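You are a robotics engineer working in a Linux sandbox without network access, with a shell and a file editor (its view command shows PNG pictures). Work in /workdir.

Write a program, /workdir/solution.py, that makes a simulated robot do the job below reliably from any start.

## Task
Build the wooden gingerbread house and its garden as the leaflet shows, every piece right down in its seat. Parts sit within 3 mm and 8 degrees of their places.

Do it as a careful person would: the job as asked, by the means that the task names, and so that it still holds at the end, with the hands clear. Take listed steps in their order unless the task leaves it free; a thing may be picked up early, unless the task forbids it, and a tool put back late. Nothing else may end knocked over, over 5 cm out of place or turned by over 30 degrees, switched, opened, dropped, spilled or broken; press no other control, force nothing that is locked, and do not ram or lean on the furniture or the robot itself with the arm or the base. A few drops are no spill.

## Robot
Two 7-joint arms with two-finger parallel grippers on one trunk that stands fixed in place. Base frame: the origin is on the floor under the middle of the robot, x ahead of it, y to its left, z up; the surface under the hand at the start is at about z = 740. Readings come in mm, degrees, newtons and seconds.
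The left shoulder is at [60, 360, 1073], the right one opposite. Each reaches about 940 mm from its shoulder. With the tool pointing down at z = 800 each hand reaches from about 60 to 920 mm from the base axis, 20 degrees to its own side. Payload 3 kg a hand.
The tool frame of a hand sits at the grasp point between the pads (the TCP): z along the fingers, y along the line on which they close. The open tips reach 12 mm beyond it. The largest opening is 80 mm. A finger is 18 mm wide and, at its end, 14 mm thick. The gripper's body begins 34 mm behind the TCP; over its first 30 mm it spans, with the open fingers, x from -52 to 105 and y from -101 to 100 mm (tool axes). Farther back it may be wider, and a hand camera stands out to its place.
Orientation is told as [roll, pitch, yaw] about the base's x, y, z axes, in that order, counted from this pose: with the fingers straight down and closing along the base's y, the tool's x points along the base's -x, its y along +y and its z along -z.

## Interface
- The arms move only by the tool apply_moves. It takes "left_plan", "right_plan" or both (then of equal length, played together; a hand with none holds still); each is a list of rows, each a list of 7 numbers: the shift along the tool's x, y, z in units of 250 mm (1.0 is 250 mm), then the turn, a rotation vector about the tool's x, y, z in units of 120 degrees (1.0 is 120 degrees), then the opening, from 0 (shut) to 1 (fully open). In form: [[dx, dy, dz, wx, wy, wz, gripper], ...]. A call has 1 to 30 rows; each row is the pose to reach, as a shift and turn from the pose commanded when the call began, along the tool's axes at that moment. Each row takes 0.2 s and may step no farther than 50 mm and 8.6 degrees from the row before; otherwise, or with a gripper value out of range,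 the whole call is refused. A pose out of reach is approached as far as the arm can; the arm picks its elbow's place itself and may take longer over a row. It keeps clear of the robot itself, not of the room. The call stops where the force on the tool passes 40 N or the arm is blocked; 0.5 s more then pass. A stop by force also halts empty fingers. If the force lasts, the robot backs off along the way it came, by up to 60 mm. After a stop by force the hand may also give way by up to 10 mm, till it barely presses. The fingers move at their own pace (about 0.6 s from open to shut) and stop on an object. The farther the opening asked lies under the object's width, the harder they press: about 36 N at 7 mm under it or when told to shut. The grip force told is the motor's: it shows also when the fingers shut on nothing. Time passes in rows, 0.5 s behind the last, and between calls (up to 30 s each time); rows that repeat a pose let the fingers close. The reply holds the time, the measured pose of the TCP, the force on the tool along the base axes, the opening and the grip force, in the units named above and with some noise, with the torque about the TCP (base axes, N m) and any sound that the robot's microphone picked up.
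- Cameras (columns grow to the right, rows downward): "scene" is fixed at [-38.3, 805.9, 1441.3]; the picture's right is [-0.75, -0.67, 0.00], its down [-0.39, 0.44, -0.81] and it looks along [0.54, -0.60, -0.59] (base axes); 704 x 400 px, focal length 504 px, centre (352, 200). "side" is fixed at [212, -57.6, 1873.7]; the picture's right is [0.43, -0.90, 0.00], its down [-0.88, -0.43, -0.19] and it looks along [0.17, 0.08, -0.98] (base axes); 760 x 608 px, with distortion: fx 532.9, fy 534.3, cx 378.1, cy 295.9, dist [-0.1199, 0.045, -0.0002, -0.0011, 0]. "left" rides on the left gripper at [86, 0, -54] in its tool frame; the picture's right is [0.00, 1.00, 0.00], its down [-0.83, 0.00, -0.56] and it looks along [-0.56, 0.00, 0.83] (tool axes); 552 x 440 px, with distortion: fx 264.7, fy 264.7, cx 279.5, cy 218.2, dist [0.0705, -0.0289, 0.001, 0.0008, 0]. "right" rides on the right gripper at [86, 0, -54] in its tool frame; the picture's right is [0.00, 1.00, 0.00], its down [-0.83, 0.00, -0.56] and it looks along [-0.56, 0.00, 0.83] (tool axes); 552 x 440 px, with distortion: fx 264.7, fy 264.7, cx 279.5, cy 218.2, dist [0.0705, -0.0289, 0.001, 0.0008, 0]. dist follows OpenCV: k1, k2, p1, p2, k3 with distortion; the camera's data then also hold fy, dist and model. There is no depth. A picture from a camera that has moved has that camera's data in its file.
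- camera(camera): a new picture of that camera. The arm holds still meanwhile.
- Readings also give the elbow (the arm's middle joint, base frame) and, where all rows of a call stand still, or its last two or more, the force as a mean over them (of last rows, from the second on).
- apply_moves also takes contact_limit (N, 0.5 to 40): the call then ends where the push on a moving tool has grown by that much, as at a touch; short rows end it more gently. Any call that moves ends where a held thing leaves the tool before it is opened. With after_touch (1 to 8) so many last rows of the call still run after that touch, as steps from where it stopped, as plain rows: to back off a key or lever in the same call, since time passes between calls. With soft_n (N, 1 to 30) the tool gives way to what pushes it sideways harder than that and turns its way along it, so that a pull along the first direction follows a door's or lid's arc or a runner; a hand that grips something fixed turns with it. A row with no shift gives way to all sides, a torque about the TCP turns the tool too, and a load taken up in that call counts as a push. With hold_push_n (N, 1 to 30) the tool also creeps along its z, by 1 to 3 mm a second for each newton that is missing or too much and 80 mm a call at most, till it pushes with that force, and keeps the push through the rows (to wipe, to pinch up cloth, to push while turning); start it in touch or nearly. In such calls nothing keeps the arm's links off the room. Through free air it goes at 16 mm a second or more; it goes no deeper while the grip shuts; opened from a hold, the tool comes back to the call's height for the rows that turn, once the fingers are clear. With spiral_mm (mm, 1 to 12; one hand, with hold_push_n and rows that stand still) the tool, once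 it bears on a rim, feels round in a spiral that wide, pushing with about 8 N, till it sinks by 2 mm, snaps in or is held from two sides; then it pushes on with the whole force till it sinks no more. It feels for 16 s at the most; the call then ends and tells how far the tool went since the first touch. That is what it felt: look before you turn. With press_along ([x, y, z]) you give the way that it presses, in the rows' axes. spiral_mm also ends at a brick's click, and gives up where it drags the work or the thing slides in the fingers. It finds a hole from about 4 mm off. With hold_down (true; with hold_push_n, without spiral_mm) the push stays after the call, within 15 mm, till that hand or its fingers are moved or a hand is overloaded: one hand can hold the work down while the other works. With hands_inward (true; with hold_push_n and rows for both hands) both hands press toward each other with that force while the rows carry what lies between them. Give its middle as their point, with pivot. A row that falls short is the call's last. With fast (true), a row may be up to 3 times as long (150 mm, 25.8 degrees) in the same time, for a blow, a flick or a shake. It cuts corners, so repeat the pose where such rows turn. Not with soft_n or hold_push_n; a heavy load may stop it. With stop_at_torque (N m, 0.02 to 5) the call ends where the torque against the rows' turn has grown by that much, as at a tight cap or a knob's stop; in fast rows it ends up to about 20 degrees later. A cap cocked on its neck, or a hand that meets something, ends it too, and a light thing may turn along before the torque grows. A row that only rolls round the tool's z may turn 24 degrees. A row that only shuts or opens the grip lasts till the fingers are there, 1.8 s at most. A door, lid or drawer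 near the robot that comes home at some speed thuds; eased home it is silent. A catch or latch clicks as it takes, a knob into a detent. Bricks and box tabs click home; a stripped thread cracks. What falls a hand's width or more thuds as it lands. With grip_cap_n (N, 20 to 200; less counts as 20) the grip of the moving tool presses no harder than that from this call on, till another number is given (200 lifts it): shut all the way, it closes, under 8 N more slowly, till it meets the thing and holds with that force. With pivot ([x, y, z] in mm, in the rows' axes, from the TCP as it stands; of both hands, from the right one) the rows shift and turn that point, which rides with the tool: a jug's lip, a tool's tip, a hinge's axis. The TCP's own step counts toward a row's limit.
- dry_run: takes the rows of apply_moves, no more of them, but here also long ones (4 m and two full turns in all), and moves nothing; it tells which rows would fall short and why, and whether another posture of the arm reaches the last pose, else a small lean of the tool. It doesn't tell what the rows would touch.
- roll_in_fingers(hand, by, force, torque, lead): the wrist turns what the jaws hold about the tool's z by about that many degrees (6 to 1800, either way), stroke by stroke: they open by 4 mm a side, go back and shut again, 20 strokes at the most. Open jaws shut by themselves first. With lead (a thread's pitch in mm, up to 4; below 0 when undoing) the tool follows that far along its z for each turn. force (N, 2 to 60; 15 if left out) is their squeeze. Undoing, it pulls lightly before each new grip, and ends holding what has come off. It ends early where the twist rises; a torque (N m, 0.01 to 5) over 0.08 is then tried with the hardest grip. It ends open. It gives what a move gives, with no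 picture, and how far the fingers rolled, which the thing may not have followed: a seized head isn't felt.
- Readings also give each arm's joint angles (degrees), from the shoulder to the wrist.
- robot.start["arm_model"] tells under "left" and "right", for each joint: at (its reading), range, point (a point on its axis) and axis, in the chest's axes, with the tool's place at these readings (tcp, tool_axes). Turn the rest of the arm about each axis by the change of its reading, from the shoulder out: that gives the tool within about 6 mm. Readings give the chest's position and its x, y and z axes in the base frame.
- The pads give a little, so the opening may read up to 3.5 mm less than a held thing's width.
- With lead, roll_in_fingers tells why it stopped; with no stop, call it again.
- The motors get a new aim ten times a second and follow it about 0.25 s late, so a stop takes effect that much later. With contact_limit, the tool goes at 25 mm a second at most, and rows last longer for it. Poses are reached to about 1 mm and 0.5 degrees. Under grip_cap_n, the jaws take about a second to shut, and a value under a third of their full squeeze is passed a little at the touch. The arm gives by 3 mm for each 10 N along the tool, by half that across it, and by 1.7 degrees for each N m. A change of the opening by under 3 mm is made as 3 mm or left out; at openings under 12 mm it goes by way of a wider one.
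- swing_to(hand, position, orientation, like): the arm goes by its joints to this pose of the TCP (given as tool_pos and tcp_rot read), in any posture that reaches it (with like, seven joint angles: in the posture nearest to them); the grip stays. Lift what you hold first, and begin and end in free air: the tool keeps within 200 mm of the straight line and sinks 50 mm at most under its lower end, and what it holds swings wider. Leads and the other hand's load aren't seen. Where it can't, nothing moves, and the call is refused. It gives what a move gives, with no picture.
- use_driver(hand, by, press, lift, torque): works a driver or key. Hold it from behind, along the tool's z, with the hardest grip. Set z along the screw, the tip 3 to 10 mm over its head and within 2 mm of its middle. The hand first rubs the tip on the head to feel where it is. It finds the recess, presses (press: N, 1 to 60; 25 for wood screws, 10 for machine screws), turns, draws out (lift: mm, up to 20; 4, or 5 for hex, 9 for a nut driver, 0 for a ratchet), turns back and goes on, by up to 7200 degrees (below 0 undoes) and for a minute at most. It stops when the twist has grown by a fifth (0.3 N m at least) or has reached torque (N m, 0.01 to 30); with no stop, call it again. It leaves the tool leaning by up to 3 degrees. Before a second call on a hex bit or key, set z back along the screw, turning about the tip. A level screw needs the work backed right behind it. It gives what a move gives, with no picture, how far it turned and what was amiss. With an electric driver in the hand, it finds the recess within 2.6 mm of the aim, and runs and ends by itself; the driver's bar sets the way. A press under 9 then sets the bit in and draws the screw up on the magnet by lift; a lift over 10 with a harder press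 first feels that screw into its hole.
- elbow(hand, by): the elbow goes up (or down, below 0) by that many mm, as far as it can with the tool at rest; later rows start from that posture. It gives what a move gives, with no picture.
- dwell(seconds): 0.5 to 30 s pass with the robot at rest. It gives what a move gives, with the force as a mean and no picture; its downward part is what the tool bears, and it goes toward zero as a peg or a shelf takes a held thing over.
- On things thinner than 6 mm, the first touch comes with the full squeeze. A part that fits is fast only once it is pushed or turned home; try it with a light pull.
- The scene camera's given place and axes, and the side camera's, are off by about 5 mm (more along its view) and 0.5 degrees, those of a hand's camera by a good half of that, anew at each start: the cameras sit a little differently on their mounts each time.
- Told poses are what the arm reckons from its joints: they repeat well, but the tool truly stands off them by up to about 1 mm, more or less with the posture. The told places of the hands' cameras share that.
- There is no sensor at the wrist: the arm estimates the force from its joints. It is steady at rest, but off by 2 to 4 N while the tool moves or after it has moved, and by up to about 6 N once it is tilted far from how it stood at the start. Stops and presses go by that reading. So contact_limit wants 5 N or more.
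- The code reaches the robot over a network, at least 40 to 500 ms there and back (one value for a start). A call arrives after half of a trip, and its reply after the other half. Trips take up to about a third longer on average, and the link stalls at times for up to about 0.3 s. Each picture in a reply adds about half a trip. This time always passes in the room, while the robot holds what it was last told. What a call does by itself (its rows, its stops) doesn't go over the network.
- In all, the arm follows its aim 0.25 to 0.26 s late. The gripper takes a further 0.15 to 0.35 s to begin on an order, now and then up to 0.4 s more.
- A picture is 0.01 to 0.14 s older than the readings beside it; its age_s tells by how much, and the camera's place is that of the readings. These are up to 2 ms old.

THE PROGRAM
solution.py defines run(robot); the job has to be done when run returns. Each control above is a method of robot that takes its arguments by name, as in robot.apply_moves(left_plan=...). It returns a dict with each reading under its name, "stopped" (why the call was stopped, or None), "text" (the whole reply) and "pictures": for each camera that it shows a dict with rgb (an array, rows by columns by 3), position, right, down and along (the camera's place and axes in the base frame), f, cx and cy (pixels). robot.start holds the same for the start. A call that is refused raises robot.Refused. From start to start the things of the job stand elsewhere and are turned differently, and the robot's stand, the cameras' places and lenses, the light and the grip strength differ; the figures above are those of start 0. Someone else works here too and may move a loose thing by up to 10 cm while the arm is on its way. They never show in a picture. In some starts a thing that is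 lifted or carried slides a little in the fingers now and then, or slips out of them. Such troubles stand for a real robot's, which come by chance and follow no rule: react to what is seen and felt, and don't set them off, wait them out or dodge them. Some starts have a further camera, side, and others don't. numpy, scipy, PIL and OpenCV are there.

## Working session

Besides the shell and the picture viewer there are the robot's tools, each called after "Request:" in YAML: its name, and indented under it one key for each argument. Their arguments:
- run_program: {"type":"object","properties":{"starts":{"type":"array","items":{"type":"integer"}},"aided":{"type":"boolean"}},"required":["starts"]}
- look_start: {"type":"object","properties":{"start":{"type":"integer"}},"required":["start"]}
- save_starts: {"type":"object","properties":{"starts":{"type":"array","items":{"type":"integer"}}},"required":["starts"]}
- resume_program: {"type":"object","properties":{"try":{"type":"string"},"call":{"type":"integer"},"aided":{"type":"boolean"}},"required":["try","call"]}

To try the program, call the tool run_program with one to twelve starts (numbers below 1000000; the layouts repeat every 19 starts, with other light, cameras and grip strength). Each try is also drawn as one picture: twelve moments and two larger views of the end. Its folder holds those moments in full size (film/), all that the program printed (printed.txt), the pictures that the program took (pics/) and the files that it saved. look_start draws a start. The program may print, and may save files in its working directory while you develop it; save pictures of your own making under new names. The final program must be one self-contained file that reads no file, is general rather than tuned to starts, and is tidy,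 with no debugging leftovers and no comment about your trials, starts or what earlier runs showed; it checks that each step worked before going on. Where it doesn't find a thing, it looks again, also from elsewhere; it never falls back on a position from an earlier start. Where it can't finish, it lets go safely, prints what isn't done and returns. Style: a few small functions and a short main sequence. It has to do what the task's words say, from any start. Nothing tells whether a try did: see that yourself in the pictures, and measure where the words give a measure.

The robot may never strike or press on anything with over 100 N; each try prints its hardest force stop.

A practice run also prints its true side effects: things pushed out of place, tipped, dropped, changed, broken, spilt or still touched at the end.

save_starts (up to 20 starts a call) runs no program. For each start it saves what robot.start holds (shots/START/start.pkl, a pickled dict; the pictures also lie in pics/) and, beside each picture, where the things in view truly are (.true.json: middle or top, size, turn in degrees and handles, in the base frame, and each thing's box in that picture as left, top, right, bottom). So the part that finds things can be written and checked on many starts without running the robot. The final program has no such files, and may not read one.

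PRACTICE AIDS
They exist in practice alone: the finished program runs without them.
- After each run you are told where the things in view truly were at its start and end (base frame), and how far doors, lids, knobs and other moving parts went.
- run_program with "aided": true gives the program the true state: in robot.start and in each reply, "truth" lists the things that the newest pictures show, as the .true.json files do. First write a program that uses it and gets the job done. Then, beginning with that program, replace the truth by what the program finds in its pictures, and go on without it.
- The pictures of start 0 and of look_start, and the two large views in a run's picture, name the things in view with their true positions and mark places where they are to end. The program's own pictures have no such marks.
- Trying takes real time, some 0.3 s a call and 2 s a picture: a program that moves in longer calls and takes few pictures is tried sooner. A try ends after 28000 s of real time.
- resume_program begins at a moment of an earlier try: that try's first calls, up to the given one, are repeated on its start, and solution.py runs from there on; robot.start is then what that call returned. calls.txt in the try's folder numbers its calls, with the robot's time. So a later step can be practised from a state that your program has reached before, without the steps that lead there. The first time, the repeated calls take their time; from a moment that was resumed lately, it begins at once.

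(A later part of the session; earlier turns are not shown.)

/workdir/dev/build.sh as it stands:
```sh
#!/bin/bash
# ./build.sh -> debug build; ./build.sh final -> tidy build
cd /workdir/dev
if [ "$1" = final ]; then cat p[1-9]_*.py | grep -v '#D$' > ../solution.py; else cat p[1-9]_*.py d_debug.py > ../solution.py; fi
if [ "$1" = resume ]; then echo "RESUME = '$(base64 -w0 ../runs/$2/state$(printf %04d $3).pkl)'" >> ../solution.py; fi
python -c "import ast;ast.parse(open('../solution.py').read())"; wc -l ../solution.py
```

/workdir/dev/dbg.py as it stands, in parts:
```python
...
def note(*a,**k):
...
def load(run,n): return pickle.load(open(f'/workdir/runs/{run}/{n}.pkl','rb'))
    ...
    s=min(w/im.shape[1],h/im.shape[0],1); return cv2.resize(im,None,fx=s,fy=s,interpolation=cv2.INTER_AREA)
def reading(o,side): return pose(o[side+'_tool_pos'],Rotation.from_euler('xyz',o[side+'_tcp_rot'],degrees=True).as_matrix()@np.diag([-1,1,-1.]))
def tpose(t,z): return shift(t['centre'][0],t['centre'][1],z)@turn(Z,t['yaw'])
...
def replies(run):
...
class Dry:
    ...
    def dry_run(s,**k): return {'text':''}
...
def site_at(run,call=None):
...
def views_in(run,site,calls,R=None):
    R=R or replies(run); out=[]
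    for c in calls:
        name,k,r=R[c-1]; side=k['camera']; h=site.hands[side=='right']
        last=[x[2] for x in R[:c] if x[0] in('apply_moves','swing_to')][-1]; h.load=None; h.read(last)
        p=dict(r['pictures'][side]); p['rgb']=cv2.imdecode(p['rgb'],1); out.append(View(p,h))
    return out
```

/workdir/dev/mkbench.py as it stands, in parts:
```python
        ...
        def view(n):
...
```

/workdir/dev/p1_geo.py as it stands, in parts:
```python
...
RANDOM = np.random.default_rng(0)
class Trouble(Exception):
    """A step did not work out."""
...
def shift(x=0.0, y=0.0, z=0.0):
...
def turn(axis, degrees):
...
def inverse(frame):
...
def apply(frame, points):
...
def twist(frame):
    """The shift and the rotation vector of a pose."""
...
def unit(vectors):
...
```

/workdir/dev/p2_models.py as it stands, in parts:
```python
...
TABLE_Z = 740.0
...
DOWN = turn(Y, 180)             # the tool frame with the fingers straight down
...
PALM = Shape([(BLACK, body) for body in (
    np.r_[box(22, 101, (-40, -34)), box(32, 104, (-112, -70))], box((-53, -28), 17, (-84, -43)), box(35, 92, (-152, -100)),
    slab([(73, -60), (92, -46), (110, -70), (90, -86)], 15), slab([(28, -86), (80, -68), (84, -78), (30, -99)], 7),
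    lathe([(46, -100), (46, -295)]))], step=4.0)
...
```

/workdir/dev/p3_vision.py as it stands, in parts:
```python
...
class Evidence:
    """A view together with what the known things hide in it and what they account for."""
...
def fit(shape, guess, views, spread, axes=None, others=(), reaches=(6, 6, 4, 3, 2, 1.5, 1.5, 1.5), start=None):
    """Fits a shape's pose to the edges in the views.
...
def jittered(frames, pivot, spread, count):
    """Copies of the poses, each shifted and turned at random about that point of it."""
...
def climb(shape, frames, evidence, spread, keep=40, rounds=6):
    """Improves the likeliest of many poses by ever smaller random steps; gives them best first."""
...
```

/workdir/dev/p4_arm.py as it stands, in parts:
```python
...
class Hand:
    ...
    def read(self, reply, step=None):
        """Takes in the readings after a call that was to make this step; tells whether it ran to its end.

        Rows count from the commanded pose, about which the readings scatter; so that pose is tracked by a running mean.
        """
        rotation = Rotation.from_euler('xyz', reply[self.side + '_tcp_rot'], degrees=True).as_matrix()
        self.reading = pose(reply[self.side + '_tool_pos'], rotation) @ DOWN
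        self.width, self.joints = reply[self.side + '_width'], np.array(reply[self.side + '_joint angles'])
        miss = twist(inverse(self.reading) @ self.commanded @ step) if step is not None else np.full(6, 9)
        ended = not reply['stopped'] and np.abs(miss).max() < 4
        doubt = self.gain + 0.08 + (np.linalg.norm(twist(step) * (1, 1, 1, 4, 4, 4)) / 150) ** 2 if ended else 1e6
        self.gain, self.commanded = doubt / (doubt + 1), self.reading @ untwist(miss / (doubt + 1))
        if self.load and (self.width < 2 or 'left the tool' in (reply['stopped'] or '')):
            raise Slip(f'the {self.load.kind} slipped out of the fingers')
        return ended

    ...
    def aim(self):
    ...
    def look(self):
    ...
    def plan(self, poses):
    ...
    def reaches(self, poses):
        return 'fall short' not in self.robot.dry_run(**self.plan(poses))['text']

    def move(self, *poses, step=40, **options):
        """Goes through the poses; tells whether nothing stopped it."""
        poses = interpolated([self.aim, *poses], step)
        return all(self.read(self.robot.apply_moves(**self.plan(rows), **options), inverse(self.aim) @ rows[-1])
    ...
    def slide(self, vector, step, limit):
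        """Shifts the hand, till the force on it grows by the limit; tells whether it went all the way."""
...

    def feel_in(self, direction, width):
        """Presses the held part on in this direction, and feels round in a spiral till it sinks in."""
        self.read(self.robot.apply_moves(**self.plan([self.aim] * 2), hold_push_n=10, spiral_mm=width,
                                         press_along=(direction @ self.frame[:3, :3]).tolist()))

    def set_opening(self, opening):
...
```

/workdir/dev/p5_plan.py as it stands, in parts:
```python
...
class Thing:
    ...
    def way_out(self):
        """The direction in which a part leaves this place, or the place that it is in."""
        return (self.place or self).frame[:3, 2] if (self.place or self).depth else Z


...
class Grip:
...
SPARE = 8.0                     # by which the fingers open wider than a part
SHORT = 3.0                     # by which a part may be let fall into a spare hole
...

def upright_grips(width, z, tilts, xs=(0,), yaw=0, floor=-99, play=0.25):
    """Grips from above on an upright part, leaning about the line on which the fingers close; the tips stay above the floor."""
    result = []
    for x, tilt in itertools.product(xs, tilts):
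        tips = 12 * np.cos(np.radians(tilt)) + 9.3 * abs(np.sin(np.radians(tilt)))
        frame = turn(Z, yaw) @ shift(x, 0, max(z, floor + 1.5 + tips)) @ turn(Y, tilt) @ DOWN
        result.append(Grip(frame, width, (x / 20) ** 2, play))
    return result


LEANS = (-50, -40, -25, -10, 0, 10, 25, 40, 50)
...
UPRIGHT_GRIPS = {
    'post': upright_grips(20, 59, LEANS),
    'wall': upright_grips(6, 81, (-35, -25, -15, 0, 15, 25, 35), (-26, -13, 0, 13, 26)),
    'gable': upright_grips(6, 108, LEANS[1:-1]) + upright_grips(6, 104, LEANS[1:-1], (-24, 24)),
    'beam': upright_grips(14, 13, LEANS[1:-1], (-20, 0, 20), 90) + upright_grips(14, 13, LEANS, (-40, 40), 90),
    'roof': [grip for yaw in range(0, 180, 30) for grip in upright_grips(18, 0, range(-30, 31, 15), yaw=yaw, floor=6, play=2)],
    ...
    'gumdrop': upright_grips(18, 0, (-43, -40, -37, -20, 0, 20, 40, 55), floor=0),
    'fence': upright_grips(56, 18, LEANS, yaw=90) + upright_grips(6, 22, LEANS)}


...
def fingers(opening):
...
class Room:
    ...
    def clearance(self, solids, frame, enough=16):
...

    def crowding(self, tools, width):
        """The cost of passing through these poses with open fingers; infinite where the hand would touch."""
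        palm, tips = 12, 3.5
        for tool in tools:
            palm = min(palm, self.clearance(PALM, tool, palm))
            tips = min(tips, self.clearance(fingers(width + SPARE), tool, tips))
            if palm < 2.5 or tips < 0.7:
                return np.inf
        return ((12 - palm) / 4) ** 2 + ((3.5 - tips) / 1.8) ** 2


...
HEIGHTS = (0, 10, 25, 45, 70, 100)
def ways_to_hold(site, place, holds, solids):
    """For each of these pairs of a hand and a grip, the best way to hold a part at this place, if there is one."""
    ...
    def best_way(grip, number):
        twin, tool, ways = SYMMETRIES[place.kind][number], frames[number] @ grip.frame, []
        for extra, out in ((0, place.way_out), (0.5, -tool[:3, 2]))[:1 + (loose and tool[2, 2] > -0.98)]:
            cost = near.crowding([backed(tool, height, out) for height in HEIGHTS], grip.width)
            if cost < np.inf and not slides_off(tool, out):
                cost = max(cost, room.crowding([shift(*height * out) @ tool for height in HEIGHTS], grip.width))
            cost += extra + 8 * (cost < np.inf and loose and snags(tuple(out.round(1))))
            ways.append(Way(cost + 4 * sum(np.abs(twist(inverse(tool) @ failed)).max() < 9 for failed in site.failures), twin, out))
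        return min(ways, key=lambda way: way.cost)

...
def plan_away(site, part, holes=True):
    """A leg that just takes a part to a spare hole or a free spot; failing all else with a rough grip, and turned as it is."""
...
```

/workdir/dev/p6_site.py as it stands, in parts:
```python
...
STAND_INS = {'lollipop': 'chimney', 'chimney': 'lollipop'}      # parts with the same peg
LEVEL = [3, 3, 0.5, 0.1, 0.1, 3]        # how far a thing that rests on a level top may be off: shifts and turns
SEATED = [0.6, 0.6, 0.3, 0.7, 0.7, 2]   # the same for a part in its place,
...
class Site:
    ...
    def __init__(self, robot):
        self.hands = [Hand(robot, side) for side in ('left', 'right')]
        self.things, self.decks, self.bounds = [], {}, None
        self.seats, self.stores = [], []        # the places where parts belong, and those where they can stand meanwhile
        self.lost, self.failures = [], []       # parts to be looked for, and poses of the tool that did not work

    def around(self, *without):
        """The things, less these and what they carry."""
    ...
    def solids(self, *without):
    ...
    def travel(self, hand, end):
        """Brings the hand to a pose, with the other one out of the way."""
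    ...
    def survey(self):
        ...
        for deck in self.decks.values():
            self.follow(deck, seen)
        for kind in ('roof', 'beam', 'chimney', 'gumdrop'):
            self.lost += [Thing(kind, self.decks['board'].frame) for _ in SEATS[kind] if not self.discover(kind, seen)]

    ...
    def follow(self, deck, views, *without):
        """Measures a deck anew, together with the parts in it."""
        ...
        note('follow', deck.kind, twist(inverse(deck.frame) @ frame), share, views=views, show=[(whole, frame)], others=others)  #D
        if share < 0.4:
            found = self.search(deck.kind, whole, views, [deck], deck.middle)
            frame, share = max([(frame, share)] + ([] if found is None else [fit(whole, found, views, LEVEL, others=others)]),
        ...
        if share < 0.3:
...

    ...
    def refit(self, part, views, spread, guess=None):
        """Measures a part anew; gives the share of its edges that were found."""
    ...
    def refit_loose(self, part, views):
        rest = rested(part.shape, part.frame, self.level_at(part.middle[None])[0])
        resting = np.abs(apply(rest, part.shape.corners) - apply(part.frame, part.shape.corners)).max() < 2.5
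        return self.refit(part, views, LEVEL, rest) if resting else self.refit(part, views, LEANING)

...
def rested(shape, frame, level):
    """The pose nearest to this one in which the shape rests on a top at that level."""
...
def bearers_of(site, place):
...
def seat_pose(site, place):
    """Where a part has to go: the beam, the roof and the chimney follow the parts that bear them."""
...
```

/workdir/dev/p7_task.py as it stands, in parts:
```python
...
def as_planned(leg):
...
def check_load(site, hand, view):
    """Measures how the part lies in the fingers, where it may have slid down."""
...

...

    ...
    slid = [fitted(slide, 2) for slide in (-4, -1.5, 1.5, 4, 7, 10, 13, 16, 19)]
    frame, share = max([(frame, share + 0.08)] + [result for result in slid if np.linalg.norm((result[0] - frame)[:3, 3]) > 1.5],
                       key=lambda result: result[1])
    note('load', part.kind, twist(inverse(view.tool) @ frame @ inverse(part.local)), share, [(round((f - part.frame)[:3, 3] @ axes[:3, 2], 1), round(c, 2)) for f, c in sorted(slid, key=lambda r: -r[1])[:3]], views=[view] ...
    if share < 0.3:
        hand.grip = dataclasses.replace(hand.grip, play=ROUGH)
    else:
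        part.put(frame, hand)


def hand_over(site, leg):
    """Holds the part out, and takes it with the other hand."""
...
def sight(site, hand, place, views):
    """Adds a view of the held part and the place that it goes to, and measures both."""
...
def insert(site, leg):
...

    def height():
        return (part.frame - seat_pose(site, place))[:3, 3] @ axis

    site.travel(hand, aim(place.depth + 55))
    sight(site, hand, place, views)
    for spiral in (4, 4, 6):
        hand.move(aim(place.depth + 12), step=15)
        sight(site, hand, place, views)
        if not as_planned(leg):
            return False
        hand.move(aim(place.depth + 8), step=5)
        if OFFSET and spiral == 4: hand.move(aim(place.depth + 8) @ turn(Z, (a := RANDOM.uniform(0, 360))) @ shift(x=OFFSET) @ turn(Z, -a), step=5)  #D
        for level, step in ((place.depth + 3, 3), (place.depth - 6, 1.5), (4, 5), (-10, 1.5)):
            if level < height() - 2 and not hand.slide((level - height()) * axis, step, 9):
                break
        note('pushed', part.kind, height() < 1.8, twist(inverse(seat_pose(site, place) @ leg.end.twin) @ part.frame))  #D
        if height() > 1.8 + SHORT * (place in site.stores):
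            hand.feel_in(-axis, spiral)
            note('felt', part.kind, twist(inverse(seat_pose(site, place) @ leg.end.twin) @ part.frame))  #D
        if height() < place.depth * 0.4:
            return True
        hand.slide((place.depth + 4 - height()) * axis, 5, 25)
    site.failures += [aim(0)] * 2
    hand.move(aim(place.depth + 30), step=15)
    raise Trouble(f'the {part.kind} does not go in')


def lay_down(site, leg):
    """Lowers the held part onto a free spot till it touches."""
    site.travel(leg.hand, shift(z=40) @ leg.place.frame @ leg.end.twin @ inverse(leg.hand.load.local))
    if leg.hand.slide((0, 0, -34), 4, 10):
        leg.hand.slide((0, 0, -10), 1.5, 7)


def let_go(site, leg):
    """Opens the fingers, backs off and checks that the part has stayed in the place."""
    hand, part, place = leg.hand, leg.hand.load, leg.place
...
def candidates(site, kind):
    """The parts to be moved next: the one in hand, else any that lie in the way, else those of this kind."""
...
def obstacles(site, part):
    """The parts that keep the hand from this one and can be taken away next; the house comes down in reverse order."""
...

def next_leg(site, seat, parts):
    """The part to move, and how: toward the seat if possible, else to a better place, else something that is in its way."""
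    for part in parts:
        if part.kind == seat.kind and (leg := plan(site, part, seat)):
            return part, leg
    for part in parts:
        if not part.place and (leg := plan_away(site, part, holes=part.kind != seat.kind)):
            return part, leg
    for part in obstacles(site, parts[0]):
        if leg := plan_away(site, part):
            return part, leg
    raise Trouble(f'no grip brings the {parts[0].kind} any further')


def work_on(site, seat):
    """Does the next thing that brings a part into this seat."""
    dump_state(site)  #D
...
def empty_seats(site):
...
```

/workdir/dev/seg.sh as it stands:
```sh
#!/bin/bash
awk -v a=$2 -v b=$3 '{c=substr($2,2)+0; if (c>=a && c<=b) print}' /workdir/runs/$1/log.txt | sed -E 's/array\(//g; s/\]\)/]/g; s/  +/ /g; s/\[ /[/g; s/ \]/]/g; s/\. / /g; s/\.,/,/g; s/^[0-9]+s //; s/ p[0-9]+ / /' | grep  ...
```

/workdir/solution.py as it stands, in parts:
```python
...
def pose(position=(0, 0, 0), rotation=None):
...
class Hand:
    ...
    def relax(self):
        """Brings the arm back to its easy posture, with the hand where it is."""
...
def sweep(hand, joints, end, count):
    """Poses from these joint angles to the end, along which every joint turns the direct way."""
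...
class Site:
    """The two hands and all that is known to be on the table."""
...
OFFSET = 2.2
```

```bash
cd /workdir/dev; python - <<'E'
def sub(f,a,b):
    s=open(f).read(); assert s.count(a)==1,(f,a,s.count(a)); open(f,'w').write(s.replace(a,b))
sub('p4_arm.py','''    def feel_in(self, direction, width):
        """Presses the held part on in this direction, and feels round in a spiral till it sinks in."""
        self.read(self.robot.apply_moves(**self.plan([self.aim] * 2), hold_push_n=10, spiral_mm=width,
                                         press_along=(direction @ self.frame[:3, :3]).tolist()))
''','''    def press(self, direction, **options):
        """Presses steadily in this direction for a second, or for as long as a spiral search takes."""
        self.read(self.robot.apply_moves(**self.plan([self.aim] * 5), hold_push_n=10,
                                         press_along=(direction @ self.frame[:3, :3]).tolist(), **options))
''')
sub('p4_arm.py','''        return 'fall short' not in self.robot.dry_run(**self.plan(poses))['text']
''','''        try:
            return 'fall short' not in self.robot.dry_run(**self.plan(poses))['text']
        except self.robot.Refused:
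            return False
''')
sub('p5_plan.py','''        return (self.place or self).frame[:3, 2] if (self.place or self).depth else Z''','''        return unit((self.place or self).frame[:3, 2] + Z) if (self.place or self).depth else Z''')
sub('p5_plan.py','''def upright_grips(width, z, tilts, xs=(0,), yaw=0, floor=-99, play=0.25):''','''def upright_grips(width, z, tilts, xs=(0,), yaw=0, floor=-99, play=0.25, cost=0):''')
sub('p5_plan.py','''Grip(frame, width, (x / 20) ** 2, play))''','''Grip(frame, width, cost + (x / 20) ** 2, play))''')
sub('p5_plan.py','''    'fence': upright_grips(56, 18, LEANS, yaw=90) + upright_grips(6, 22, LEANS)}''','''    'fence': upright_grips(56, 18, LEANS, yaw=90) + upright_grips(6, 22, LEANS)
    + upright_grips(56, 29, range(-35, 36, 7), yaw=90, cost=3)}''')
sub('p5_plan.py','''    def crowding(self, tools, width):
        """The cost of passing through these poses with open fingers; infinite where the hand would touch."""
        palm, tips = 12, 3.5
        for tool in tools:
            palm = min(palm, self.clearance(PALM, tool, palm))
            tips = min(tips, self.clearance(fingers(width + SPARE), tool, tips))
            if palm < 2.5 or tips < 0.7:''','''    def crowding(self, tools, width, margin):
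        """The cost of passing through these poses with open fingers; infinite where the palm lacks that margin."""
        palm, tips = 12, 3.5
        for tool in tools:
            palm = min(palm, self.clearance(PALM, tool, max(palm, 0)))
            tips = min(tips, self.clearance(fingers(width + SPARE), tool, tips))
            if palm < margin or tips < 0.7:''')
sub('p5_plan.py','''for height in HEIGHTS], grip.width)
''','''for height in HEIGHTS], grip.width, site.margin)
''')
sub('p5_plan.py','''for height in HEIGHTS], grip.width))''','''for height in HEIGHTS], grip.width, site.margin))''')
sub('p6_site.py','''        self.lost, self.failures = [], []       # parts to be looked for, and poses of the tool that did not work
''','''        self.lost, self.failures = [], []       # parts to be looked for, and poses of the tool that did not work
        self.margin = MARGINS[0]
''')
sub('p6_site.py','''LEVEL = [3,''','''MARGINS = (2.5, 0, -3)                  # kept round the palm's rough model: as a rule, and where nothing else will do
LEVEL = [3,''')
sub('p6_site.py','''            self.follow(deck, seen)
''','''            self.follow(deck, seen)
        self.refit_loose(next(t for t in self.things if t.kind == 'leaflet'), seen)
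''')
sub('p6_site.py','''        resting = np.abs(apply(rest, part.shape.corners) - apply(part.frame, part.shape.corners)).max() < 2.5
''','''        resting = np.abs(apply(rest, part.shape.corners) - apply(part.frame, part.shape.corners)).max() < 2.5
''')
sub('p6_site.py','''        self.refit_loose(next(t for t in self.things if t.kind == 'leaflet'), seen)
''','''        leaflet = next(t for t in self.things if t.kind == 'leaflet')
        self.refit(leaflet, seen, LEVEL, rested(leaflet.shape, leaflet.frame, TABLE_Z))
''')
s=open('p7_task.py').read()
a,b=s.index("    frame, share = max([(frame, share + 0.08)]"),s.index("    note('load'")
s=s[:a]+'''    frame, share = max([(frame, share + 0.08)] + [result for result in slid if np.linalg.norm((result[0] - frame)[:3, 3]) > 1.5],
                       key=lambda result: result[1])
    if share < 0.7:
        loose = [5, 0.15, 5, 2 * play, 7, 3 * play]
        starts = view.tool @ jittered((inverse(view.tool) @ part.frame)[None], apply(inverse(part.local), np.zeros(3)), loose, 2000)
        turned = [fit(part.shape, part.frame, [view], loose, view.tool, others, (4, 3, 2, 2, 1.5, 1.5), start)
                  for start in [frame, *climb(part.shape, starts, [Evidence(view)], [0.7] * 6, 12, 4)[:4]]]
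        note('loose', [(twist(inverse(view.tool) @ f @ inverse(part.local)), round(c, 2)) for f, c in sorted(turned, key=lambda r: -r[1])[:1]], share)  #D
        frame, share = max([(frame, share + 0.08), *turned], key=lambda result: result[1])
'''+s[b:]
s=s.replace("    if share < 0.3:\n        hand.grip =","    if share < 0.4:\n        hand.grip =")
a,b=s.index('    def height():'),s.index('def lay_down')
s=s[:a]+'''    def height():
        return (part.frame - seat_pose(site, place))[:3, 3] @ axis

    def lower(spiral):
        for level, step in ((place.depth + 3, 3), (place.depth - 6, 1.5), (4, 5), (-10, 1.5)):
            if level < height() - 2 and not hand.slide((level - height()) * axis, step, 9):
                break
        note('pushed', part.kind, height() < 1.8, twist(inverse(seat_pose(site, place) @ leg.end.twin) @ part.frame))  #D
        for options in ({}, {'spiral_mm': spiral})[:2 if spiral else 1]:
            if height() > 1.8 + SHORT * (place in site.stores):
                hand.press(-axis, **options)
                note('felt', part.kind, twist(inverse(seat_pose(site, place) @ leg.end.twin) @ part.frame))  #D
        if hand.grip.play > 1:
            check_load(site, hand, hand.look())
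        return height() < 0.4 * place.depth and part.frame[:3, 2] @ place.frame[:3, 2] > np.cos(np.radians(5))

    site.travel(hand, aim(place.depth + 55))
    sight(site, hand, place, views)
    for spiral in (0, 4, 4, 6):
        hand.move(aim(place.depth + 12), step=15)
        sight(site, hand, place, views)
        if not as_planned(leg):
            return False
        hand.move(aim(place.depth + 8), step=5)
        if OFFSET and spiral < 6: hand.move(aim(place.depth + 8) @ turn(Z, (a := RANDOM.uniform(0, 360))) @ shift(x=OFFSET) @ turn(Z, -a), step=5)  #D
        if lower(spiral):
            if spiral and bearers_of(site, place):
                hand.move(aim(height() + 0.5), step=1, contact_limit=9)
            return True
        hand.slide((place.depth + 4 - height()) * axis, 5, 25)
    site.failures += [aim(0)] * 2
    hand.move(aim(place.depth + 30), step=15)
    raise Trouble(f'the {part.kind} does not go in')


'''+s[b:]
a,b=s.index('def next_leg'),s.index('def work_on')
s=s[:a]+'''def next_leg(site, seat, parts):
    """The part to move, and how: toward the seat if possible, else to a better place, else something that is in its way."""
    for site.margin in MARGINS:
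        for part in parts:
            if part.kind == seat.kind and (leg := plan(site, part, seat)):
                return part, leg
        for part in parts:
            if not part.place and (leg := plan_away(site, part, holes=part.kind != seat.kind)):
                return part, leg
        for part in obstacles(site, parts[0]):
            if leg := plan_away(site, part):
                return part, leg
    raise Trouble(f'no grip brings the {parts[0].kind} any further')


'''+s[b:]
open('p7_task.py','w').write(s)
E
cat > t36.py <<'E'
from t16 import *
site=site_at('012_start5',833)
seat=empty_seats(site)[0]
t=time.time(); p,leg=next_leg(site,seat,candidates(site,'fence')); print(leg.cost,twist(leg.grip.frame@DOWN),site.margin,time.time()-t)
E
OMP_NUM_THREADS=1 python t36.py
```

```text
9.507369092060573 [  0.     0.    29.   -10.99  10.99  89.51] 0 2.294212579727173
```

```bash
cd /workdir/dev; python - <<'E'
def sub(f,a,b):
    s=open(f).read(); assert s.count(a)==1,(f,a,s.count(a)); open(f,'w').write(s.replace(a,b))
sub('p7_task.py','''    for site.margin in MARGINS:
        for part in parts:
            if part.kind == seat.kind and''','''    holds = list(itertools.product(site.hands, UPRIGHT_GRIPS[seat.kind]))
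    for site.margin in MARGINS:
        if parts[0].kind == seat.kind and not ways_to_hold(site, seat, holds, site.solids(*parts)):
            continue
        for part in parts:
            if part.kind == seat.kind and''')
sub('p7_task.py','''        for part in obstacles(site, parts[0]):''','''        for part in obstacles(site, parts[0]) if site.margin < MARGINS[0] else ():''')
E
./build.sh
```

```text
2041 ../solution.py
```

Request:
run_program:
  starts: [7,8,9,10]

```text
start 7: the program ran to its end; ended at 1120 s after 658 calls; force stops 0; side effects: none; picture: runs/013_start7/film.png
truly, at the start (base frame, mm): snowy base board middle [677.0, -24.0, 749.0], turned -92.0 degrees; grooved corner post middle [638.0, -271.0, 787.0], turned -93.0 degrees; grooved corner post middle [635.0, -331.0, 787.0], turned -93.0 degrees; grooved corner post middle [631.0, -391.0, 787.0], turned -93.0 degrees; grooved corner post middle [628.0, -451.0, 787.0], turned -93.0 degrees; window wall middle [595.0, 263.0, 788.0], turned -93.0 degrees; window wall middle [645.0, 261.0, 788.0], turned -93.0 degrees; door gable middle [695.0, 258.0, 809.0], turned -93.0 degrees; door gable middle [745.0, 256.0, 809.0], turned -93.0 degrees; white ridge beam middle [428.0, -231.0, 753.0], turned 179.0 degrees; roof panel middle [473.0, 228.0, 756.0], turned -103.0 degrees; roof panel middle [553.0, 420.0, 756.0], turned 144.0 degrees; red chimney middle [508.0, -8.0, 763.0], turned -180.0 degrees; wooden lollipop middle [706.0, -316.0, 791.0], turned -93.0 degrees; wooden lollipop middle [700.0, -415.0, 791.0], turned -93.0 degrees; wooden gumdrop middle [856.0, -403.0, 756.0], turned 72.0 degrees
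truly, at the end (base frame, mm): snowy base board middle [677.0, -24.0, 749.0], turned -92.0 degrees; grooved corner post middle [759.0, 28.0, 787.0], turned 178.0 degrees; grooved corner post middle [755.0, -82.0, 787.0], turned 88.0 degrees; grooved corner post middle [669.0, 31.0, 787.0], turned 88.0 degrees; grooved corner post middle [665.0, -78.0, 787.0], turned 88.0 degrees; window wall middle [714.0, 30.0, 801.0], turned -2.0 degrees; window wall middle [710.0, -80.0, 801.0], turned 178.0 degrees; door gable middle [757.0, -27.0, 822.0], turned -92.0 degrees; door gable middle [667.0, -23.0, 822.0], turned -92.0 degrees; white ridge beam middle [713.0, -25.0, 883.0], turned 88.0 degrees; roof panel middle [710.0, -74.0, 868.0], turned -92.0 degrees; roof panel middle [714.0, 24.0, 868.0], turned -92.0 degrees; red chimney middle [713.0, -24.0, 908.0], turned -92.0 degrees; wooden lollipop middle [636.0, 83.0, 791.0], turned 88.0 degrees; wooden lollipop middle [629.0, -128.0, 791.0], turned 88.0 degrees; wooden gumdrop middle [595.0, 6.0, 762.0], turned 25.0 degrees
Trying again: the left hand was stopped on its way.
Trying again: the fingers missed the gumdrop.
The house and its garden are built.

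start 8: the program ran to its end; ended at 1173 s after 672 calls; force stops 0; side effects: none; picture: runs/013_start8/film.png
truly, at the start (base frame, mm): snowy base board middle [601.0, 30.0, 749.0], turned -89.0 degrees; grooved corner post middle [631.0, -239.0, 787.0], turned -108.0 degrees; grooved corner post middle [612.0, -296.0, 787.0], turned -108.0 degrees; grooved corner post middle [593.0, -353.0, 787.0], turned -108.0 degrees; grooved corner post middle [574.0, -410.0, 787.0], turned -108.0 degrees; window wall middle [606.0, 339.0, 788.0], turned -94.0 degrees; window wall middle [656.0, 335.0, 788.0], turned -94.0 degrees; door gable middle [706.0, 332.0, 809.0], turned -94.0 degrees; door gable middle [756.0, 329.0, 809.0], turned -94.0 degrees; white ridge beam middle [409.0, 37.0, 753.0], turned -167.0 degrees; roof panel middle [466.0, 261.0, 756.0], turned 153.0 degrees; roof panel middle [501.0, 490.0, 756.0], turned -127.0 degrees; red chimney middle [624.0, -503.0, 751.0], turned -87.0 degrees; wooden lollipop middle [685.0, -299.0, 791.0], turned -108.0 degrees; wooden lollipop middle [653.0, -394.0, 791.0], turned -108.0 degrees; wooden gumdrop middle [443.0, -105.0, 756.0], turned -150.0 degrees
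truly, at the end (base frame, mm): snowy base board middle [601.0, 30.0, 749.0], turned -89.0 degrees; grooved corner post middle [680.0, 87.0, 787.0], turned -179.0 degrees; grooved corner post middle [682.0, -23.0, 787.0], turned -89.0 degrees; grooved corner post middle [590.0, 85.0, 787.0], turned -89.0 degrees; grooved corner post middle [592.0, -25.0, 787.0], turned 0.0 degrees; window wall middle [636.0, 86.0, 801.0], turned 1.0 degrees; window wall middle [638.0, -24.0, 801.0], turned 1.0 degrees; door gable middle [681.0, 31.0, 822.0], turned -89.0 degrees; door gable middle [591.0, 29.0, 822.0], turned -89.0 degrees; white ridge beam middle [636.0, 31.0, 883.0], turned -89.0 degrees; roof panel middle [636.0, -19.0, 868.0], turned 91.0 degrees; roof panel middle [636.0, 80.0, 868.0], turned 91.0 degrees; red chimney middle [636.0, 31.0, 908.0], turned 2.0 degrees; wooden lollipop middle [554.0, 136.0, 791.0], turned -89.0 degrees; wooden lollipop middle [558.0, -76.0, 791.0], turned -89.0 degrees; wooden gumdrop middle [553.0, 57.0, 762.0], turned 153.0 degrees
Trying again: the left hand was stopped on its way.
The house and its garden are built.

start 9: the program ran to its end; ended at 1213 s after 692 calls; force stops 0; side effects: none; picture: runs/013_start9/film.png
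truly, at the start (base frame, mm): snowy base board middle [610.0, 69.0, 749.0], turned -92.0 degrees; grooved corner post middle [646.0, -116.0, 787.0], turned -91.0 degrees; grooved corner post middle [645.0, -176.0, 787.0], turned -91.0 degrees; grooved corner post middle [644.0, -236.0, 787.0], turned -91.0 degrees; grooved corner post middle [643.0, -296.0, 787.0], turned -91.0 degrees; window wall middle [624.0, 359.0, 788.0], turned -87.0 degrees; window wall middle [674.0, 362.0, 788.0], turned -87.0 degrees; door gable middle [724.0, 364.0, 809.0], turned -87.0 degrees; door gable middle [774.0, 367.0, 809.0], turned -87.0 degrees; white ridge beam middle [439.0, 129.0, 753.0], turned -148.0 degrees; roof panel middle [506.0, 310.0, 756.0], turned -4.0 degrees; roof panel middle [557.0, 532.0, 756.0], turned -180.0 degrees; red chimney middle [488.0, -406.0, 763.0], turned -24.0 degrees; wooden lollipop middle [715.0, -157.0, 791.0], turned -91.0 degrees; wooden lollipop middle [714.0, -257.0, 791.0], turned -91.0 degrees; wooden gumdrop middle [771.0, -25.0, 756.0], turned 19.0 degrees
truly, at the end (base frame, mm): snowy base board middle [610.0, 70.0, 749.0], turned -92.0 degrees; grooved corner post middle [692.0, 122.0, 787.0], turned 88.0 degrees; grooved corner post middle [688.0, 12.0, 787.0], turned -1.0 degrees; grooved corner post middle [602.0, 125.0, 787.0], turned 178.0 degrees; grooved corner post middle [598.0, 15.0, 787.0], turned 178.0 degrees; window wall middle [647.0, 123.0, 801.0], turned 178.0 degrees; window wall middle [643.0, 13.0, 801.0], turned -1.0 degrees; door gable middle [690.0, 67.0, 822.0], turned -92.0 degrees; door gable middle [600.0, 70.0, 822.0], turned -92.0 degrees; white ridge beam middle [645.0, 69.0, 883.0], turned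 88.0 degrees; roof panel middle [643.0, 19.0, 868.0], turned 88.0 degrees; roof panel middle [647.0, 118.0, 868.0], turned 88.0 degrees; red chimney middle [644.0, 69.0, 908.0], turned -2.0 degrees; wooden lollipop middle [568.0, 177.0, 791.0], turned -92.0 degrees; wooden lollipop middle [561.0, -35.0, 791.0], turned -92.0 degrees; wooden gumdrop middle [562.0, 44.0, 762.0], turned -5.0 degrees
Trying again: the beam slipped out of the fingers.
Trying again: the fingers missed the roof.
The house and its garden are built.

start 10: the program ran to its end; ended at 1149 s after 585 calls; force stops 0; side effects: none; picture: runs/013_start10/film.png
truly, at the start (base frame, mm): snowy base board middle [542.0, 90.0, 749.0], turned 176.0 degrees; grooved corner post middle [548.0, -125.0, 787.0], turned -90.0 degrees; grooved corner post middle [548.0, -185.0, 787.0], turned -90.0 degrees; grooved corner post middle [548.0, -245.0, 787.0], turned -90.0 degrees; grooved corner post middle [548.0, -305.0, 787.0], turned -90.0 degrees; window wall middle [530.0, 385.0, 788.0], turned -126.0 degrees; window wall middle [570.0, 356.0, 788.0], turned -126.0 degrees; door gable middle [611.0, 327.0, 809.0], turned -126.0 degrees; door gable middle [651.0, 297.0, 809.0], turned -126.0 degrees; white ridge beam middle [349.0, 59.0, 753.0], turned 173.0 degrees; roof panel middle [384.0, 295.0, 756.0], turned 55.0 degrees; roof panel middle [423.0, 554.0, 756.0], turned -138.0 degrees; red chimney middle [513.0, -383.0, 751.0], turned -149.0 degrees; wooden lollipop middle [618.0, -165.0, 791.0], turned -90.0 degrees; wooden lollipop middle [618.0, -265.0, 791.0], turned -90.0 degrees; wooden gumdrop middle [340.0, 161.0, 756.0], turned 15.0 degrees
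truly, at the end (base frame, mm): snowy base board middle [542.0, 90.0, 749.0], turned 176.0 degrees; grooved corner post middle [592.0, 6.0, 787.0], turned -95.0 degrees; grooved corner post middle [482.0, 13.0, 787.0], turned 87.0 degrees; grooved corner post middle [598.0, 96.0, 787.0], turned -94.0 degrees; grooved corner post middle [487.0, 103.0, 787.0], turned 87.0 degrees; window wall middle [595.0, 52.0, 801.0], turned -94.0 degrees; window wall middle [484.0, 59.0, 801.0], turned 87.0 degrees; door gable middle [537.0, 9.0, 822.0], turned 177.0 degrees; door gable middle [542.0, 100.0, 822.0], turned 177.0 degrees; white ridge beam middle [539.0, 54.0, 883.0], turned -3.0 degrees; roof panel middle [490.0, 57.0, 868.0], turned 177.0 degrees; roof panel middle [589.0, 52.0, 868.0], turned -3.0 degrees; red chimney middle [539.0, 54.0, 908.0], turned -3.0 degrees; wooden lollipop middle [650.0, 128.0, 791.0], turned -3.0 degrees; wooden lollipop middle [439.0, 141.0, 791.0], turned 176.0 degrees; wooden gumdrop middle [408.0, -308.0, 762.0], turned 149.0 degrees
Trying again: the left hand was stopped on its way.
Trying again: the left hand was stopped on its way.
Trying again: the left hand was stopped on its way.
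Trying again: the left hand was stopped on its way.
Trying again: the left hand was stopped on its way.
Trying again: the left hand was stopped on its way.
Trying again: the left hand was stopped on its way.
Trying again: the left hand was stopped on its way.
Trying again: the left hand was stopped on its way.
Trying again: the left hand was stopped on its way.
Trying again: the left hand was stopped on its way.
Trying again: the left hand was stopped on its way.
Not done. Still to be seated: gumdrop, gumdrop, gumdrop, gumdrop, fence, fence.
```

```bash
cd /workdir/dev; python brief.py 013_start7 013_start8 013_start9 013_start10 | cut -c1-260 | grep -v -E "goal: g[0-9.]+ P ok0.(7[5-9]|8|9)[0-9]*$"
```

```text
== 013_start7
c206 gable l c0.2 w6 goal: g5.9 [c218 apply_moves left hand out of reach, approached as far as the arm can: ] !!c218 the left hand was stopped on its way
c219 gable l c0.2 w6 goal: P ok0.89
c258 beam l c0.0 w14 goal: g13.6 x F-0.89 ok0.91
c366 lollipop r c1.4 w10 goal: g9.8 P ok0.84/2
c420 gumdrop r c23.8 w18 hole: g16.8 x F11.67 x F11.86 [c451 apply_moves stopped in row 5 (right hand): it sank and bears again, or] F0.74 x ok0.83
c465 gumdrop r c10.1 w18 goal: [c471 apply_moves right hand out of reach, approached as far as the arm can:] [c472 apply_moves right hand out of reach, approached as far as the arm can:] [c473 apply_moves right hand out of reach, approached as far as the arm c
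c506 gumdrop r c11.7 w18 goal: g17.1 P ok0.74
c559 gumdrop r c3.4 w18 goal: g17.1 P ok0.73
1120s c658 p145 END cpu 224.93 wall 1306.86 rss 640
== 013_start8
c338 chimney r c5.6 w24 goal: g23.3 x F10.98 x F11.31 [c368 apply_moves stopped in row 5 (right hand): it sank and bears again, or] F0.33 ok0.68
c426 gumdrop l c27.1 w8 hand: g7.0 g16.6
c459 gumdrop r c14.2 w18 hole: P ok0.77
c528 gumdrop l c2.1 w18 goal: g16.6 x F0.92 ok0.84
c611 fence l c4.3 w56 goal: [c614 apply_moves left hand out of reach, approached as far as the arm can: ] !!c614 the left hand was stopped on its way [c615 dry_run left hand would fall short: row 1, 2, 3, 4, 5, 6, 7 (row 1: th]
1173s c672 p151 END cpu 250.57 wall 1356.6 rss 641
== 013_start9
c174 wall l c6.2 w6 goal: g5.4 P ok0.74
c251 beam l c0.0 w14 goal: g13.6 [c263 apply_moves stopped in row 5 (left hand): the held thing left the tool] [c263 ['heard: thud']] !!c263 the beam slipped out of the fingers S(beam [497,154,762] z-0.23 1.32 #102) S(beam [498,154,762] z-0.25 1.38 #103)
c286 beam r c14.4 w26 hand: g25.2 g13.6
c319 beam l c0.7 w14 goal: P ok0.87
c332 roof l c2.7 w18 goal: S(roof [505,310,756] z1.0 0.23 #123) g0.0 !!c344 the fingers missed the roof
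c349 roof r c2.7 w18 goal: S(roof [537,375,757] z1.0 1.18 #125)
c410 chimney r c0.0 w24 goal: g23.0 P ok0.68
c436 lollipop l c1.4 w10 goal: g9.6 P ok0.73
c514 gumdrop r c16.1 w18 hole: g16.8 P ok0.74
c564 gumdrop r c2.1 w18 goal: g16.6 x F-0.26 ok0.8
1213s c692 p161 END cpu 271.9 wall 1398.19 rss 622
== 013_start10
c49 post l c0.0 w20 goal: g19.8 x F0.46 ok0.84
c348 chimney r c5.7 w24 goal: g23.7 x F10.24 x F10.63 [c378 apply_moves stopped in row 5 (right hand): it sank and bears again, or] F-1.23 ok0.76
c437 gumdrop l c9.8 w18 goal: g16.8 x F6.87
c462 gumdrop l c17.3 w18 hole: [c464 apply_moves left hand out of reach, approached as far as the arm can: ] !!c464 the left hand was stopped on its way [c465 dry_run left hand would fall short: row 1, 2, 3, 4, 5, 6, 7, 8, 9 (row] [c466 dry_run left hand would
c471 gumdrop l c1.1 w18 spot: S(gumdrop [367,283,748] z0.0 0.63 #182)
c481 gumdrop l c25.6 w18 hole: g16.8 [c496 apply_moves left hand out of reach, approached as far as the arm can: ] !!c496 the left hand was stopped on its way [c497 dry_run left hand would fall short: row 1, 2, 3, 4, 5, 6, 7, 8, 9 (row] [c498 dry_run left hand
c503 gumdrop l c30.4 w18 spot:
c512 gumdrop l c23.4 w18 hole: g16.8 x F12.33 x F12.56 [c542 apply_moves stopped in row 5 (left hand): it sank and bears again, or ] F1.01
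c547 gumdrop l c30.5 w18 spot: [c548 apply_moves left hand out of reach, approached as far as the arm can: ] !!c548 the left hand was stopped on its way [c549 apply_moves left hand out of reach, approached as far as the arm can: ]
c550 gumdrop l c30.5 w18 spot: [c551 apply_moves left hand out of reach, approached as far as the arm can: ] !!c551 the left hand was stopped on its way [c552 apply_moves left hand out of reach, approached as far as the arm can: ]
c553 gumdrop l c30.5 w18 spot: [c554 apply_moves left hand out of reach, approached as far as the arm can: ] !!c554 the left hand was stopped on its way [c555 apply_moves left hand out of reach, approached as far as the arm can: ]
c556 gumdrop l c30.5 w18 spot: [c557 apply_moves left hand out of reach, approached as far as the arm can: ] !!c557 the left hand was stopped on its way [c558 apply_moves left hand out of reach, approached as far as the arm can: ]
c559 gumdrop l c30.5 w18 spot: [c560 apply_moves left hand out of reach, approached as far as the arm can: ] !!c560 the left hand was stopped on its way [c561 apply_moves left hand out of reach, approached as far as the arm can: ]
c562 gumdrop l c30.5 w18 spot: [c563 apply_moves left hand out of reach, approached as far as the arm can: ] !!c563 the left hand was stopped on its way [c564 apply_moves left hand out of reach, approached as far as the arm can: ]
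c565 gumdrop l c30.6 w18 spot: [c566 apply_moves left hand out of reach, approached as far as the arm can: ] !!c566 the left hand was stopped on its way [c567 apply_moves left hand out of reach, approached as far as the arm can: ]
c568 gumdrop l c30.5 w18 spot: [c569 apply_moves left hand out of reach, approached as far as the arm can: ] !!c569 the left hand was stopped on its way [c570 apply_moves left hand out of reach, approached as far as the arm can: ]
c571 gumdrop l c30.6 w18 spot: [c572 apply_moves left hand out of reach, approached as far as the arm can: ] !!c572 the left hand was stopped on its way [c573 apply_moves left hand out of reach, approached as far as the arm can: ]
c574 gumdrop l c30.5 w18 spot: [c575 apply_moves left hand out of reach, approached as far as the arm can: ] !!c575 the left hand was stopped on its way [c576 apply_moves left hand out of reach, approached as far as the arm can: ]
c577 gumdrop l c1.6 w18 spot: [c578 apply_moves left hand out of reach, approached as far as the arm can: ] [c580 apply_moves stopped in row 3 (left hand): the force on the tool change]
1149s c585 p119 END cpu 338.55 wall 1426.85 rss 361
```

```bash
cd /workdir/dev; cat > t40.py <<'E'
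from dbg import *
import re
for spec in sys.argv[1:]:
    run,cs=spec.split(':'); R=replies(run)
    for c in map(int,cs.split(',')):
        name,k,r=R[c-1]; s=[x[:-5] for x in k if x.endswith('_plan')][0]
        prev=[x[2] for x in R[:c-1] if x[0] in('apply_moves','swing_to')][-1]
        print(run,c,len(k[s+'_plan']),'rows; from',prev[s+'_tool_pos'],prev[s+'_tcp_rot'],np.round(prev[s+'_joint angles']),'\n   to',r.get(s+'_tool_pos'),r.get(s+'_tcp_rot'),np.round(r.get(s+'_joint angles',[0])))
        print('   ',[l[:330] for l in r['text'].split('\n') if 'reach' in l or 'short' in l])
E
python t40.py 013_start7:218,471,472 013_start8:614,615 013_start10:464,465,496,548; python -c "
import pickle; print(pickle.load(open('../runs/013_start7/start.pkl','rb'))['arm_model']['left']['range'])"
```

```text
013_start7 218 14 rows; from [693.9, 257.7, 891.6] [0.1, -0.1, -92.9] [  8.  29.   1. 106.  -1.  45. -83.] 
   to [764.2, -9.2, 999.0] [-0.1, -0.4, -92.3] [ 26.  66.   4.  25.  -4.  89. -64.]
    ['left hand out of reach, approached as far as the arm can: row 13 (row 13: the arm is stretched; short by 19.0 mm and 0.0 degrees)']
013_start7 471 4 rows; from [524.9, -92.2, 806.0] [0.2, -37.1, 36.9] [  9.  34.  19. 145.   3. -33. -18.] 
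   to [524.9, -92.4, 805.8] [0.2, -37.1, 36.9] [  9.  34.  19. 145.   3. -33. -18.]
    ['right hand out of reach, approached as far as the arm can: row 1 (row 1: joint 6 at its end (1 is at the shoulder); short by 7.0 mm and 0.0 degrees)']
013_start7 472 6 rows; from [524.9, -92.4, 805.8] [0.2, -37.1, 36.9] [  9.  34.  19. 145.   3. -33. -18.] 
   to [525.2, -92.6, 802.2] [0.0, -36.6, 37.0] [ 10.  34.  19. 144.   3. -33. -18.]
    ['right hand out of reach, approached as far as the arm can: row 2 (row 2: joint 6 at its end (1 is at the shoulder); short by 7.0 mm and 0.0 degrees)']
013_start8 614 9 rows; from [531.1, -357.0, 1154.6] [1.3, 39.4, 165.9] [  52.   54.   24.   38.  -52.   67. -121.] 
   to [515.6, -370.3, 1155.3] [0.0, 39.9, 162.5] [  54.   55.   24.   35.  -52.   68. -123.]
    ['left hand out of reach, approached as far as the arm can: row 1 (row 1: the arm would meet the other arm; short by 5.0 mm and 1.0 degrees)']
013_start8 615 18 rows; from [515.6, -370.3, 1155.3] [0.0, 39.9, 162.5] [  54.   55.   24.   35.  -52.   68. -123.] 
   to None None [0]
    ['left hand would fall short: row 1, 2, 3, 4, 5, 6, 7 (row 1: the arm would meet the other arm; short by 34.0 mm and 1.0 degrees; another posture of the arm reaches the last pose)']
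013_start10 464 22 rows; from [567.4, -13.7, 1158.5] [-15.0, 9.4, -23.5] [ 5. 20. 33. 83.  6. 86. 13.] 
   to [454.9, -258.9, 1156.2] [10.9, -34.4, 20.3] [ 66.  56.   6.  24. -41. 108.  83.]
    ['left hand out of reach, approached as far as the arm can: row 14 (row 14: the arm is stretched; short by 21.0 mm and 4.0 degrees)']
013_start10 465 9 rows; from [454.9, -258.9, 1156.2] [10.9, -34.4, 20.3] [ 66.  56.   6.  24. -41. 108.  83.] 
   to None None [0]
    ['left hand would fall short: row 1, 2, 3, 4, 5, 6, 7, 8, 9 (row 1: the arm would meet the other arm; short by 82.0 mm and 4.0 degrees; another posture of the arm reaches the last pose)']
013_start10 496 20 rows; from [530.3, -59.6, 1157.6] [30.1, -14.1, 18.6] [ 46.  32.   7.  61. -27. 112.  70.] 
   to [450.4, -247.3, 1157.9] [10.9, -35.9, 24.7] [ 66.  50.   4.  34. -39. 108.  89.]
    ['left hand out of reach, approached as far as the arm can: row 10 (row 10: the arm would meet the other arm; short by 28.0 mm and 3.0 degrees)']
013_start10 548 22 rows; from [397.8, -311.1, 791.2] [-0.1, -52.1, 30.2] [ 84.  75. -20.  48. -32.  77. 118.] 
   to [398.3, -310.8, 899.1] [-0.2, -52.2, 30.3] [ 86.  62. -21.  57. -33.  80. 115.]
    ['left hand out of reach, approached as far as the arm can: row 4 (row 4: the arm would meet the other arm; short by 36.0 mm and 0.0 degrees)']
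[[-164.0, 164.0], [-99.0, 99.0], [-164.0, 164.0], [6.0, 174.0], [-164.0, 164.0], [-33.0, 179.0], [-209.0, 119.0]]
```

```bash
cd /workdir/dev; ./seg.sh 013_start9 330 356 zzz 200; ./seg.sh 013_start10 437 463 'follow' 170
```

```text
c331 follow board [-0.01 -0.03 -0.27 0.11 0.02 -0.1] 0.71 #119
c331 refit beam [0.12 -0.18 0.01 0.45 0.14 0.31] 0.87 #120
c331 left beam 0.87 1 [0.11 -0.18 0.01 0.45 0.14 0.31] 
c332 LEG roof left 2.7 18 2 [2.46 0 23.05 -0 -15.1 -0.] goal 
c336 refit roof [0.61 -0.24 -0.03 -0.12 0.22 0.] 0.91 #121
c338 refit roof [-0 -0.01 0.01 -0.01 0 -0.01] 0.49 #122
c338 search roof [([505, 310, 756.], 1.0, 0.23), ([505, 310, 756.], 1.0, 0.22), ([595, 370, 755.], 1.0, 0.0), ([589, 362, 755.], -0.89, 0.0)] #123
c342 gripped roof 0.0 [-0.07 -0.15 -0.3 -0.11 0.01 -0.27] 
c344 TROUBLE the fingers missed the roof 
c349 LEG roof right 2.7 18 2 [2.46 0 23.05 23.69 0 -178.43] goal 
c353 refit roof [0.12 0.54 -0.04 -0.03 0.12 -0.21] 0.1 #124
c353 search roof [([537, 375, 757.], 1.0, 1.18), ([537, 375, 757.], 1.0, 1.15), ([537, 375, 757.], 1.0, 1.14), ([535, 355, 757.], 1.0, 0.59)] #125
c353 refit roof [0 -0 0 -0 -0 0.] 0.89 #126
c356 LEG roof left 2.7 18 2 [-2.46 0 23.05 -23.6 -0 -178.45] goal 
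c437 LEG gumdrop left 9.8 18 0.25 [0 0 16.68 0 -37 0.] goal 
c441 refit gumdrop [1.03 0.19 -0.38 -0.01 -0 -0.12] 0.7 #173
c443 refit gumdrop [-0.06 -0.03 0.16 -0.01 0 0.37] 0.7 #174
c447 gripped gumdrop 16.8 [-0.14 -0.69 -0.19 -0.11 0.28 -0.09] 
c452 loose [([0.61, 0 , -2.03, 0.14, 2.64, -0.24], 0.76)] 0.44 
c452 load gumdrop [0.61 0 -2.03 0.14 2.64 -0.24] 0.76 [(-1.4, 0.62), (1.6, 0.25), (10.0, 0.24)] #175
c454 load gumdrop [0.03 0 -0 0.03 -0.04 -0.02] 0.78 [(15.8, 0.24), (4.0, 0.23), (6.9, 0.22)] #177
c457 pushed gumdrop False [-0.41 -0.02 11.37 0.03 0.09 -0.17] 
c458 felt gumdrop [-0.52 -0.11 6.87 0.03 0.09 -0.07] 
c461 loose [([-0.14, -0.01, 0.23, -0.02, 4 , 0.02], 0.72)] 0.59 
c461 load gumdrop [-0.14 -0.01 0.23 -0.02 4 0.02] 0.72 [(4.2, 0.28), (7.0, 0.23), (16.0, 0.23)] #179
c462 LEG gumdrop left 17.3 18 0.25 [1.53 0.01 15.83 0.22 -43.32 -0.19] hole 
```

```bash
cd /workdir/dev; cat p[1-9]_*.py d_debug.py > ../solution.py; cat >> ../solution.py <<'E'
def run(robot):
    site=Site(robot); L,Rr=site.hands
    def P(p,e): return pose(p,Rotation.from_euler('xyz',e,degrees=True).as_matrix())@DOWN
    tests=[P((398,-311,800),(0,-52,30)),P((398,-311,950),(0,-52,30)),P((450,-250,1000),(11,-35,22)),P((450,-250,1150),(11,-35,22)),P((515,-370,900),(0,40,162)),P((515,-370,1100),(0,40,162)),P((420,-400,900),(0,0,0)),P((330,-250,900),(0,-40,0)),P((450,-450,900),(0,0,-60))]
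    L.move(*sweep(L,L.joints,shift(400,300,1080)@DOWN,10))
    for park in ((400,-540,1080),(330,-540,1300),(250,-600,1300),(250,-640,1150),(200,-560,1400),(400,-600,1350)):
        end=shift(*park)@DOWN
        Rr.move(*sweep(Rr,Rr.joints,end,12)); Rr.relax()
        r=robot.dwell(seconds=.5)
        out=''
        for t in tests:
            txt=robot.dry_run(**L.plan(list(sweep(L,L.joints,t,8)[1:])))['text']
            out+=' ok' if 'fall short' not in txt else ' ARM' if 'other arm' in txt else ' x'
        print(park,np.round(Rr.joints),r['right_elbow'],out)
E
python - <<'E'
import json
print([ [round(x) for x in json.load(open(f'/workdir/shots/{i}/pics/000_scene.json'))['position']] for i in range(19)])
E
```

```text
[[-38, 806, 1441], [966, -551, 1504], [8, 703, 1453], [-11, -632, 1430], [86, 1106, 1577], [42, 1267, 1600], [-20, -712, 1438], [176, -719, 2036], [190, 1069, 1747], [30, 777, 1495], [-41, 773, 1496], [4, 880, 1422], [723, -667, 1561], [871, -544, 1606], [550, -950, 1437], [196, 654, 1580], [786, -731, 1364], [722, -684, 1649], [-323, 1265, 1796]]
```

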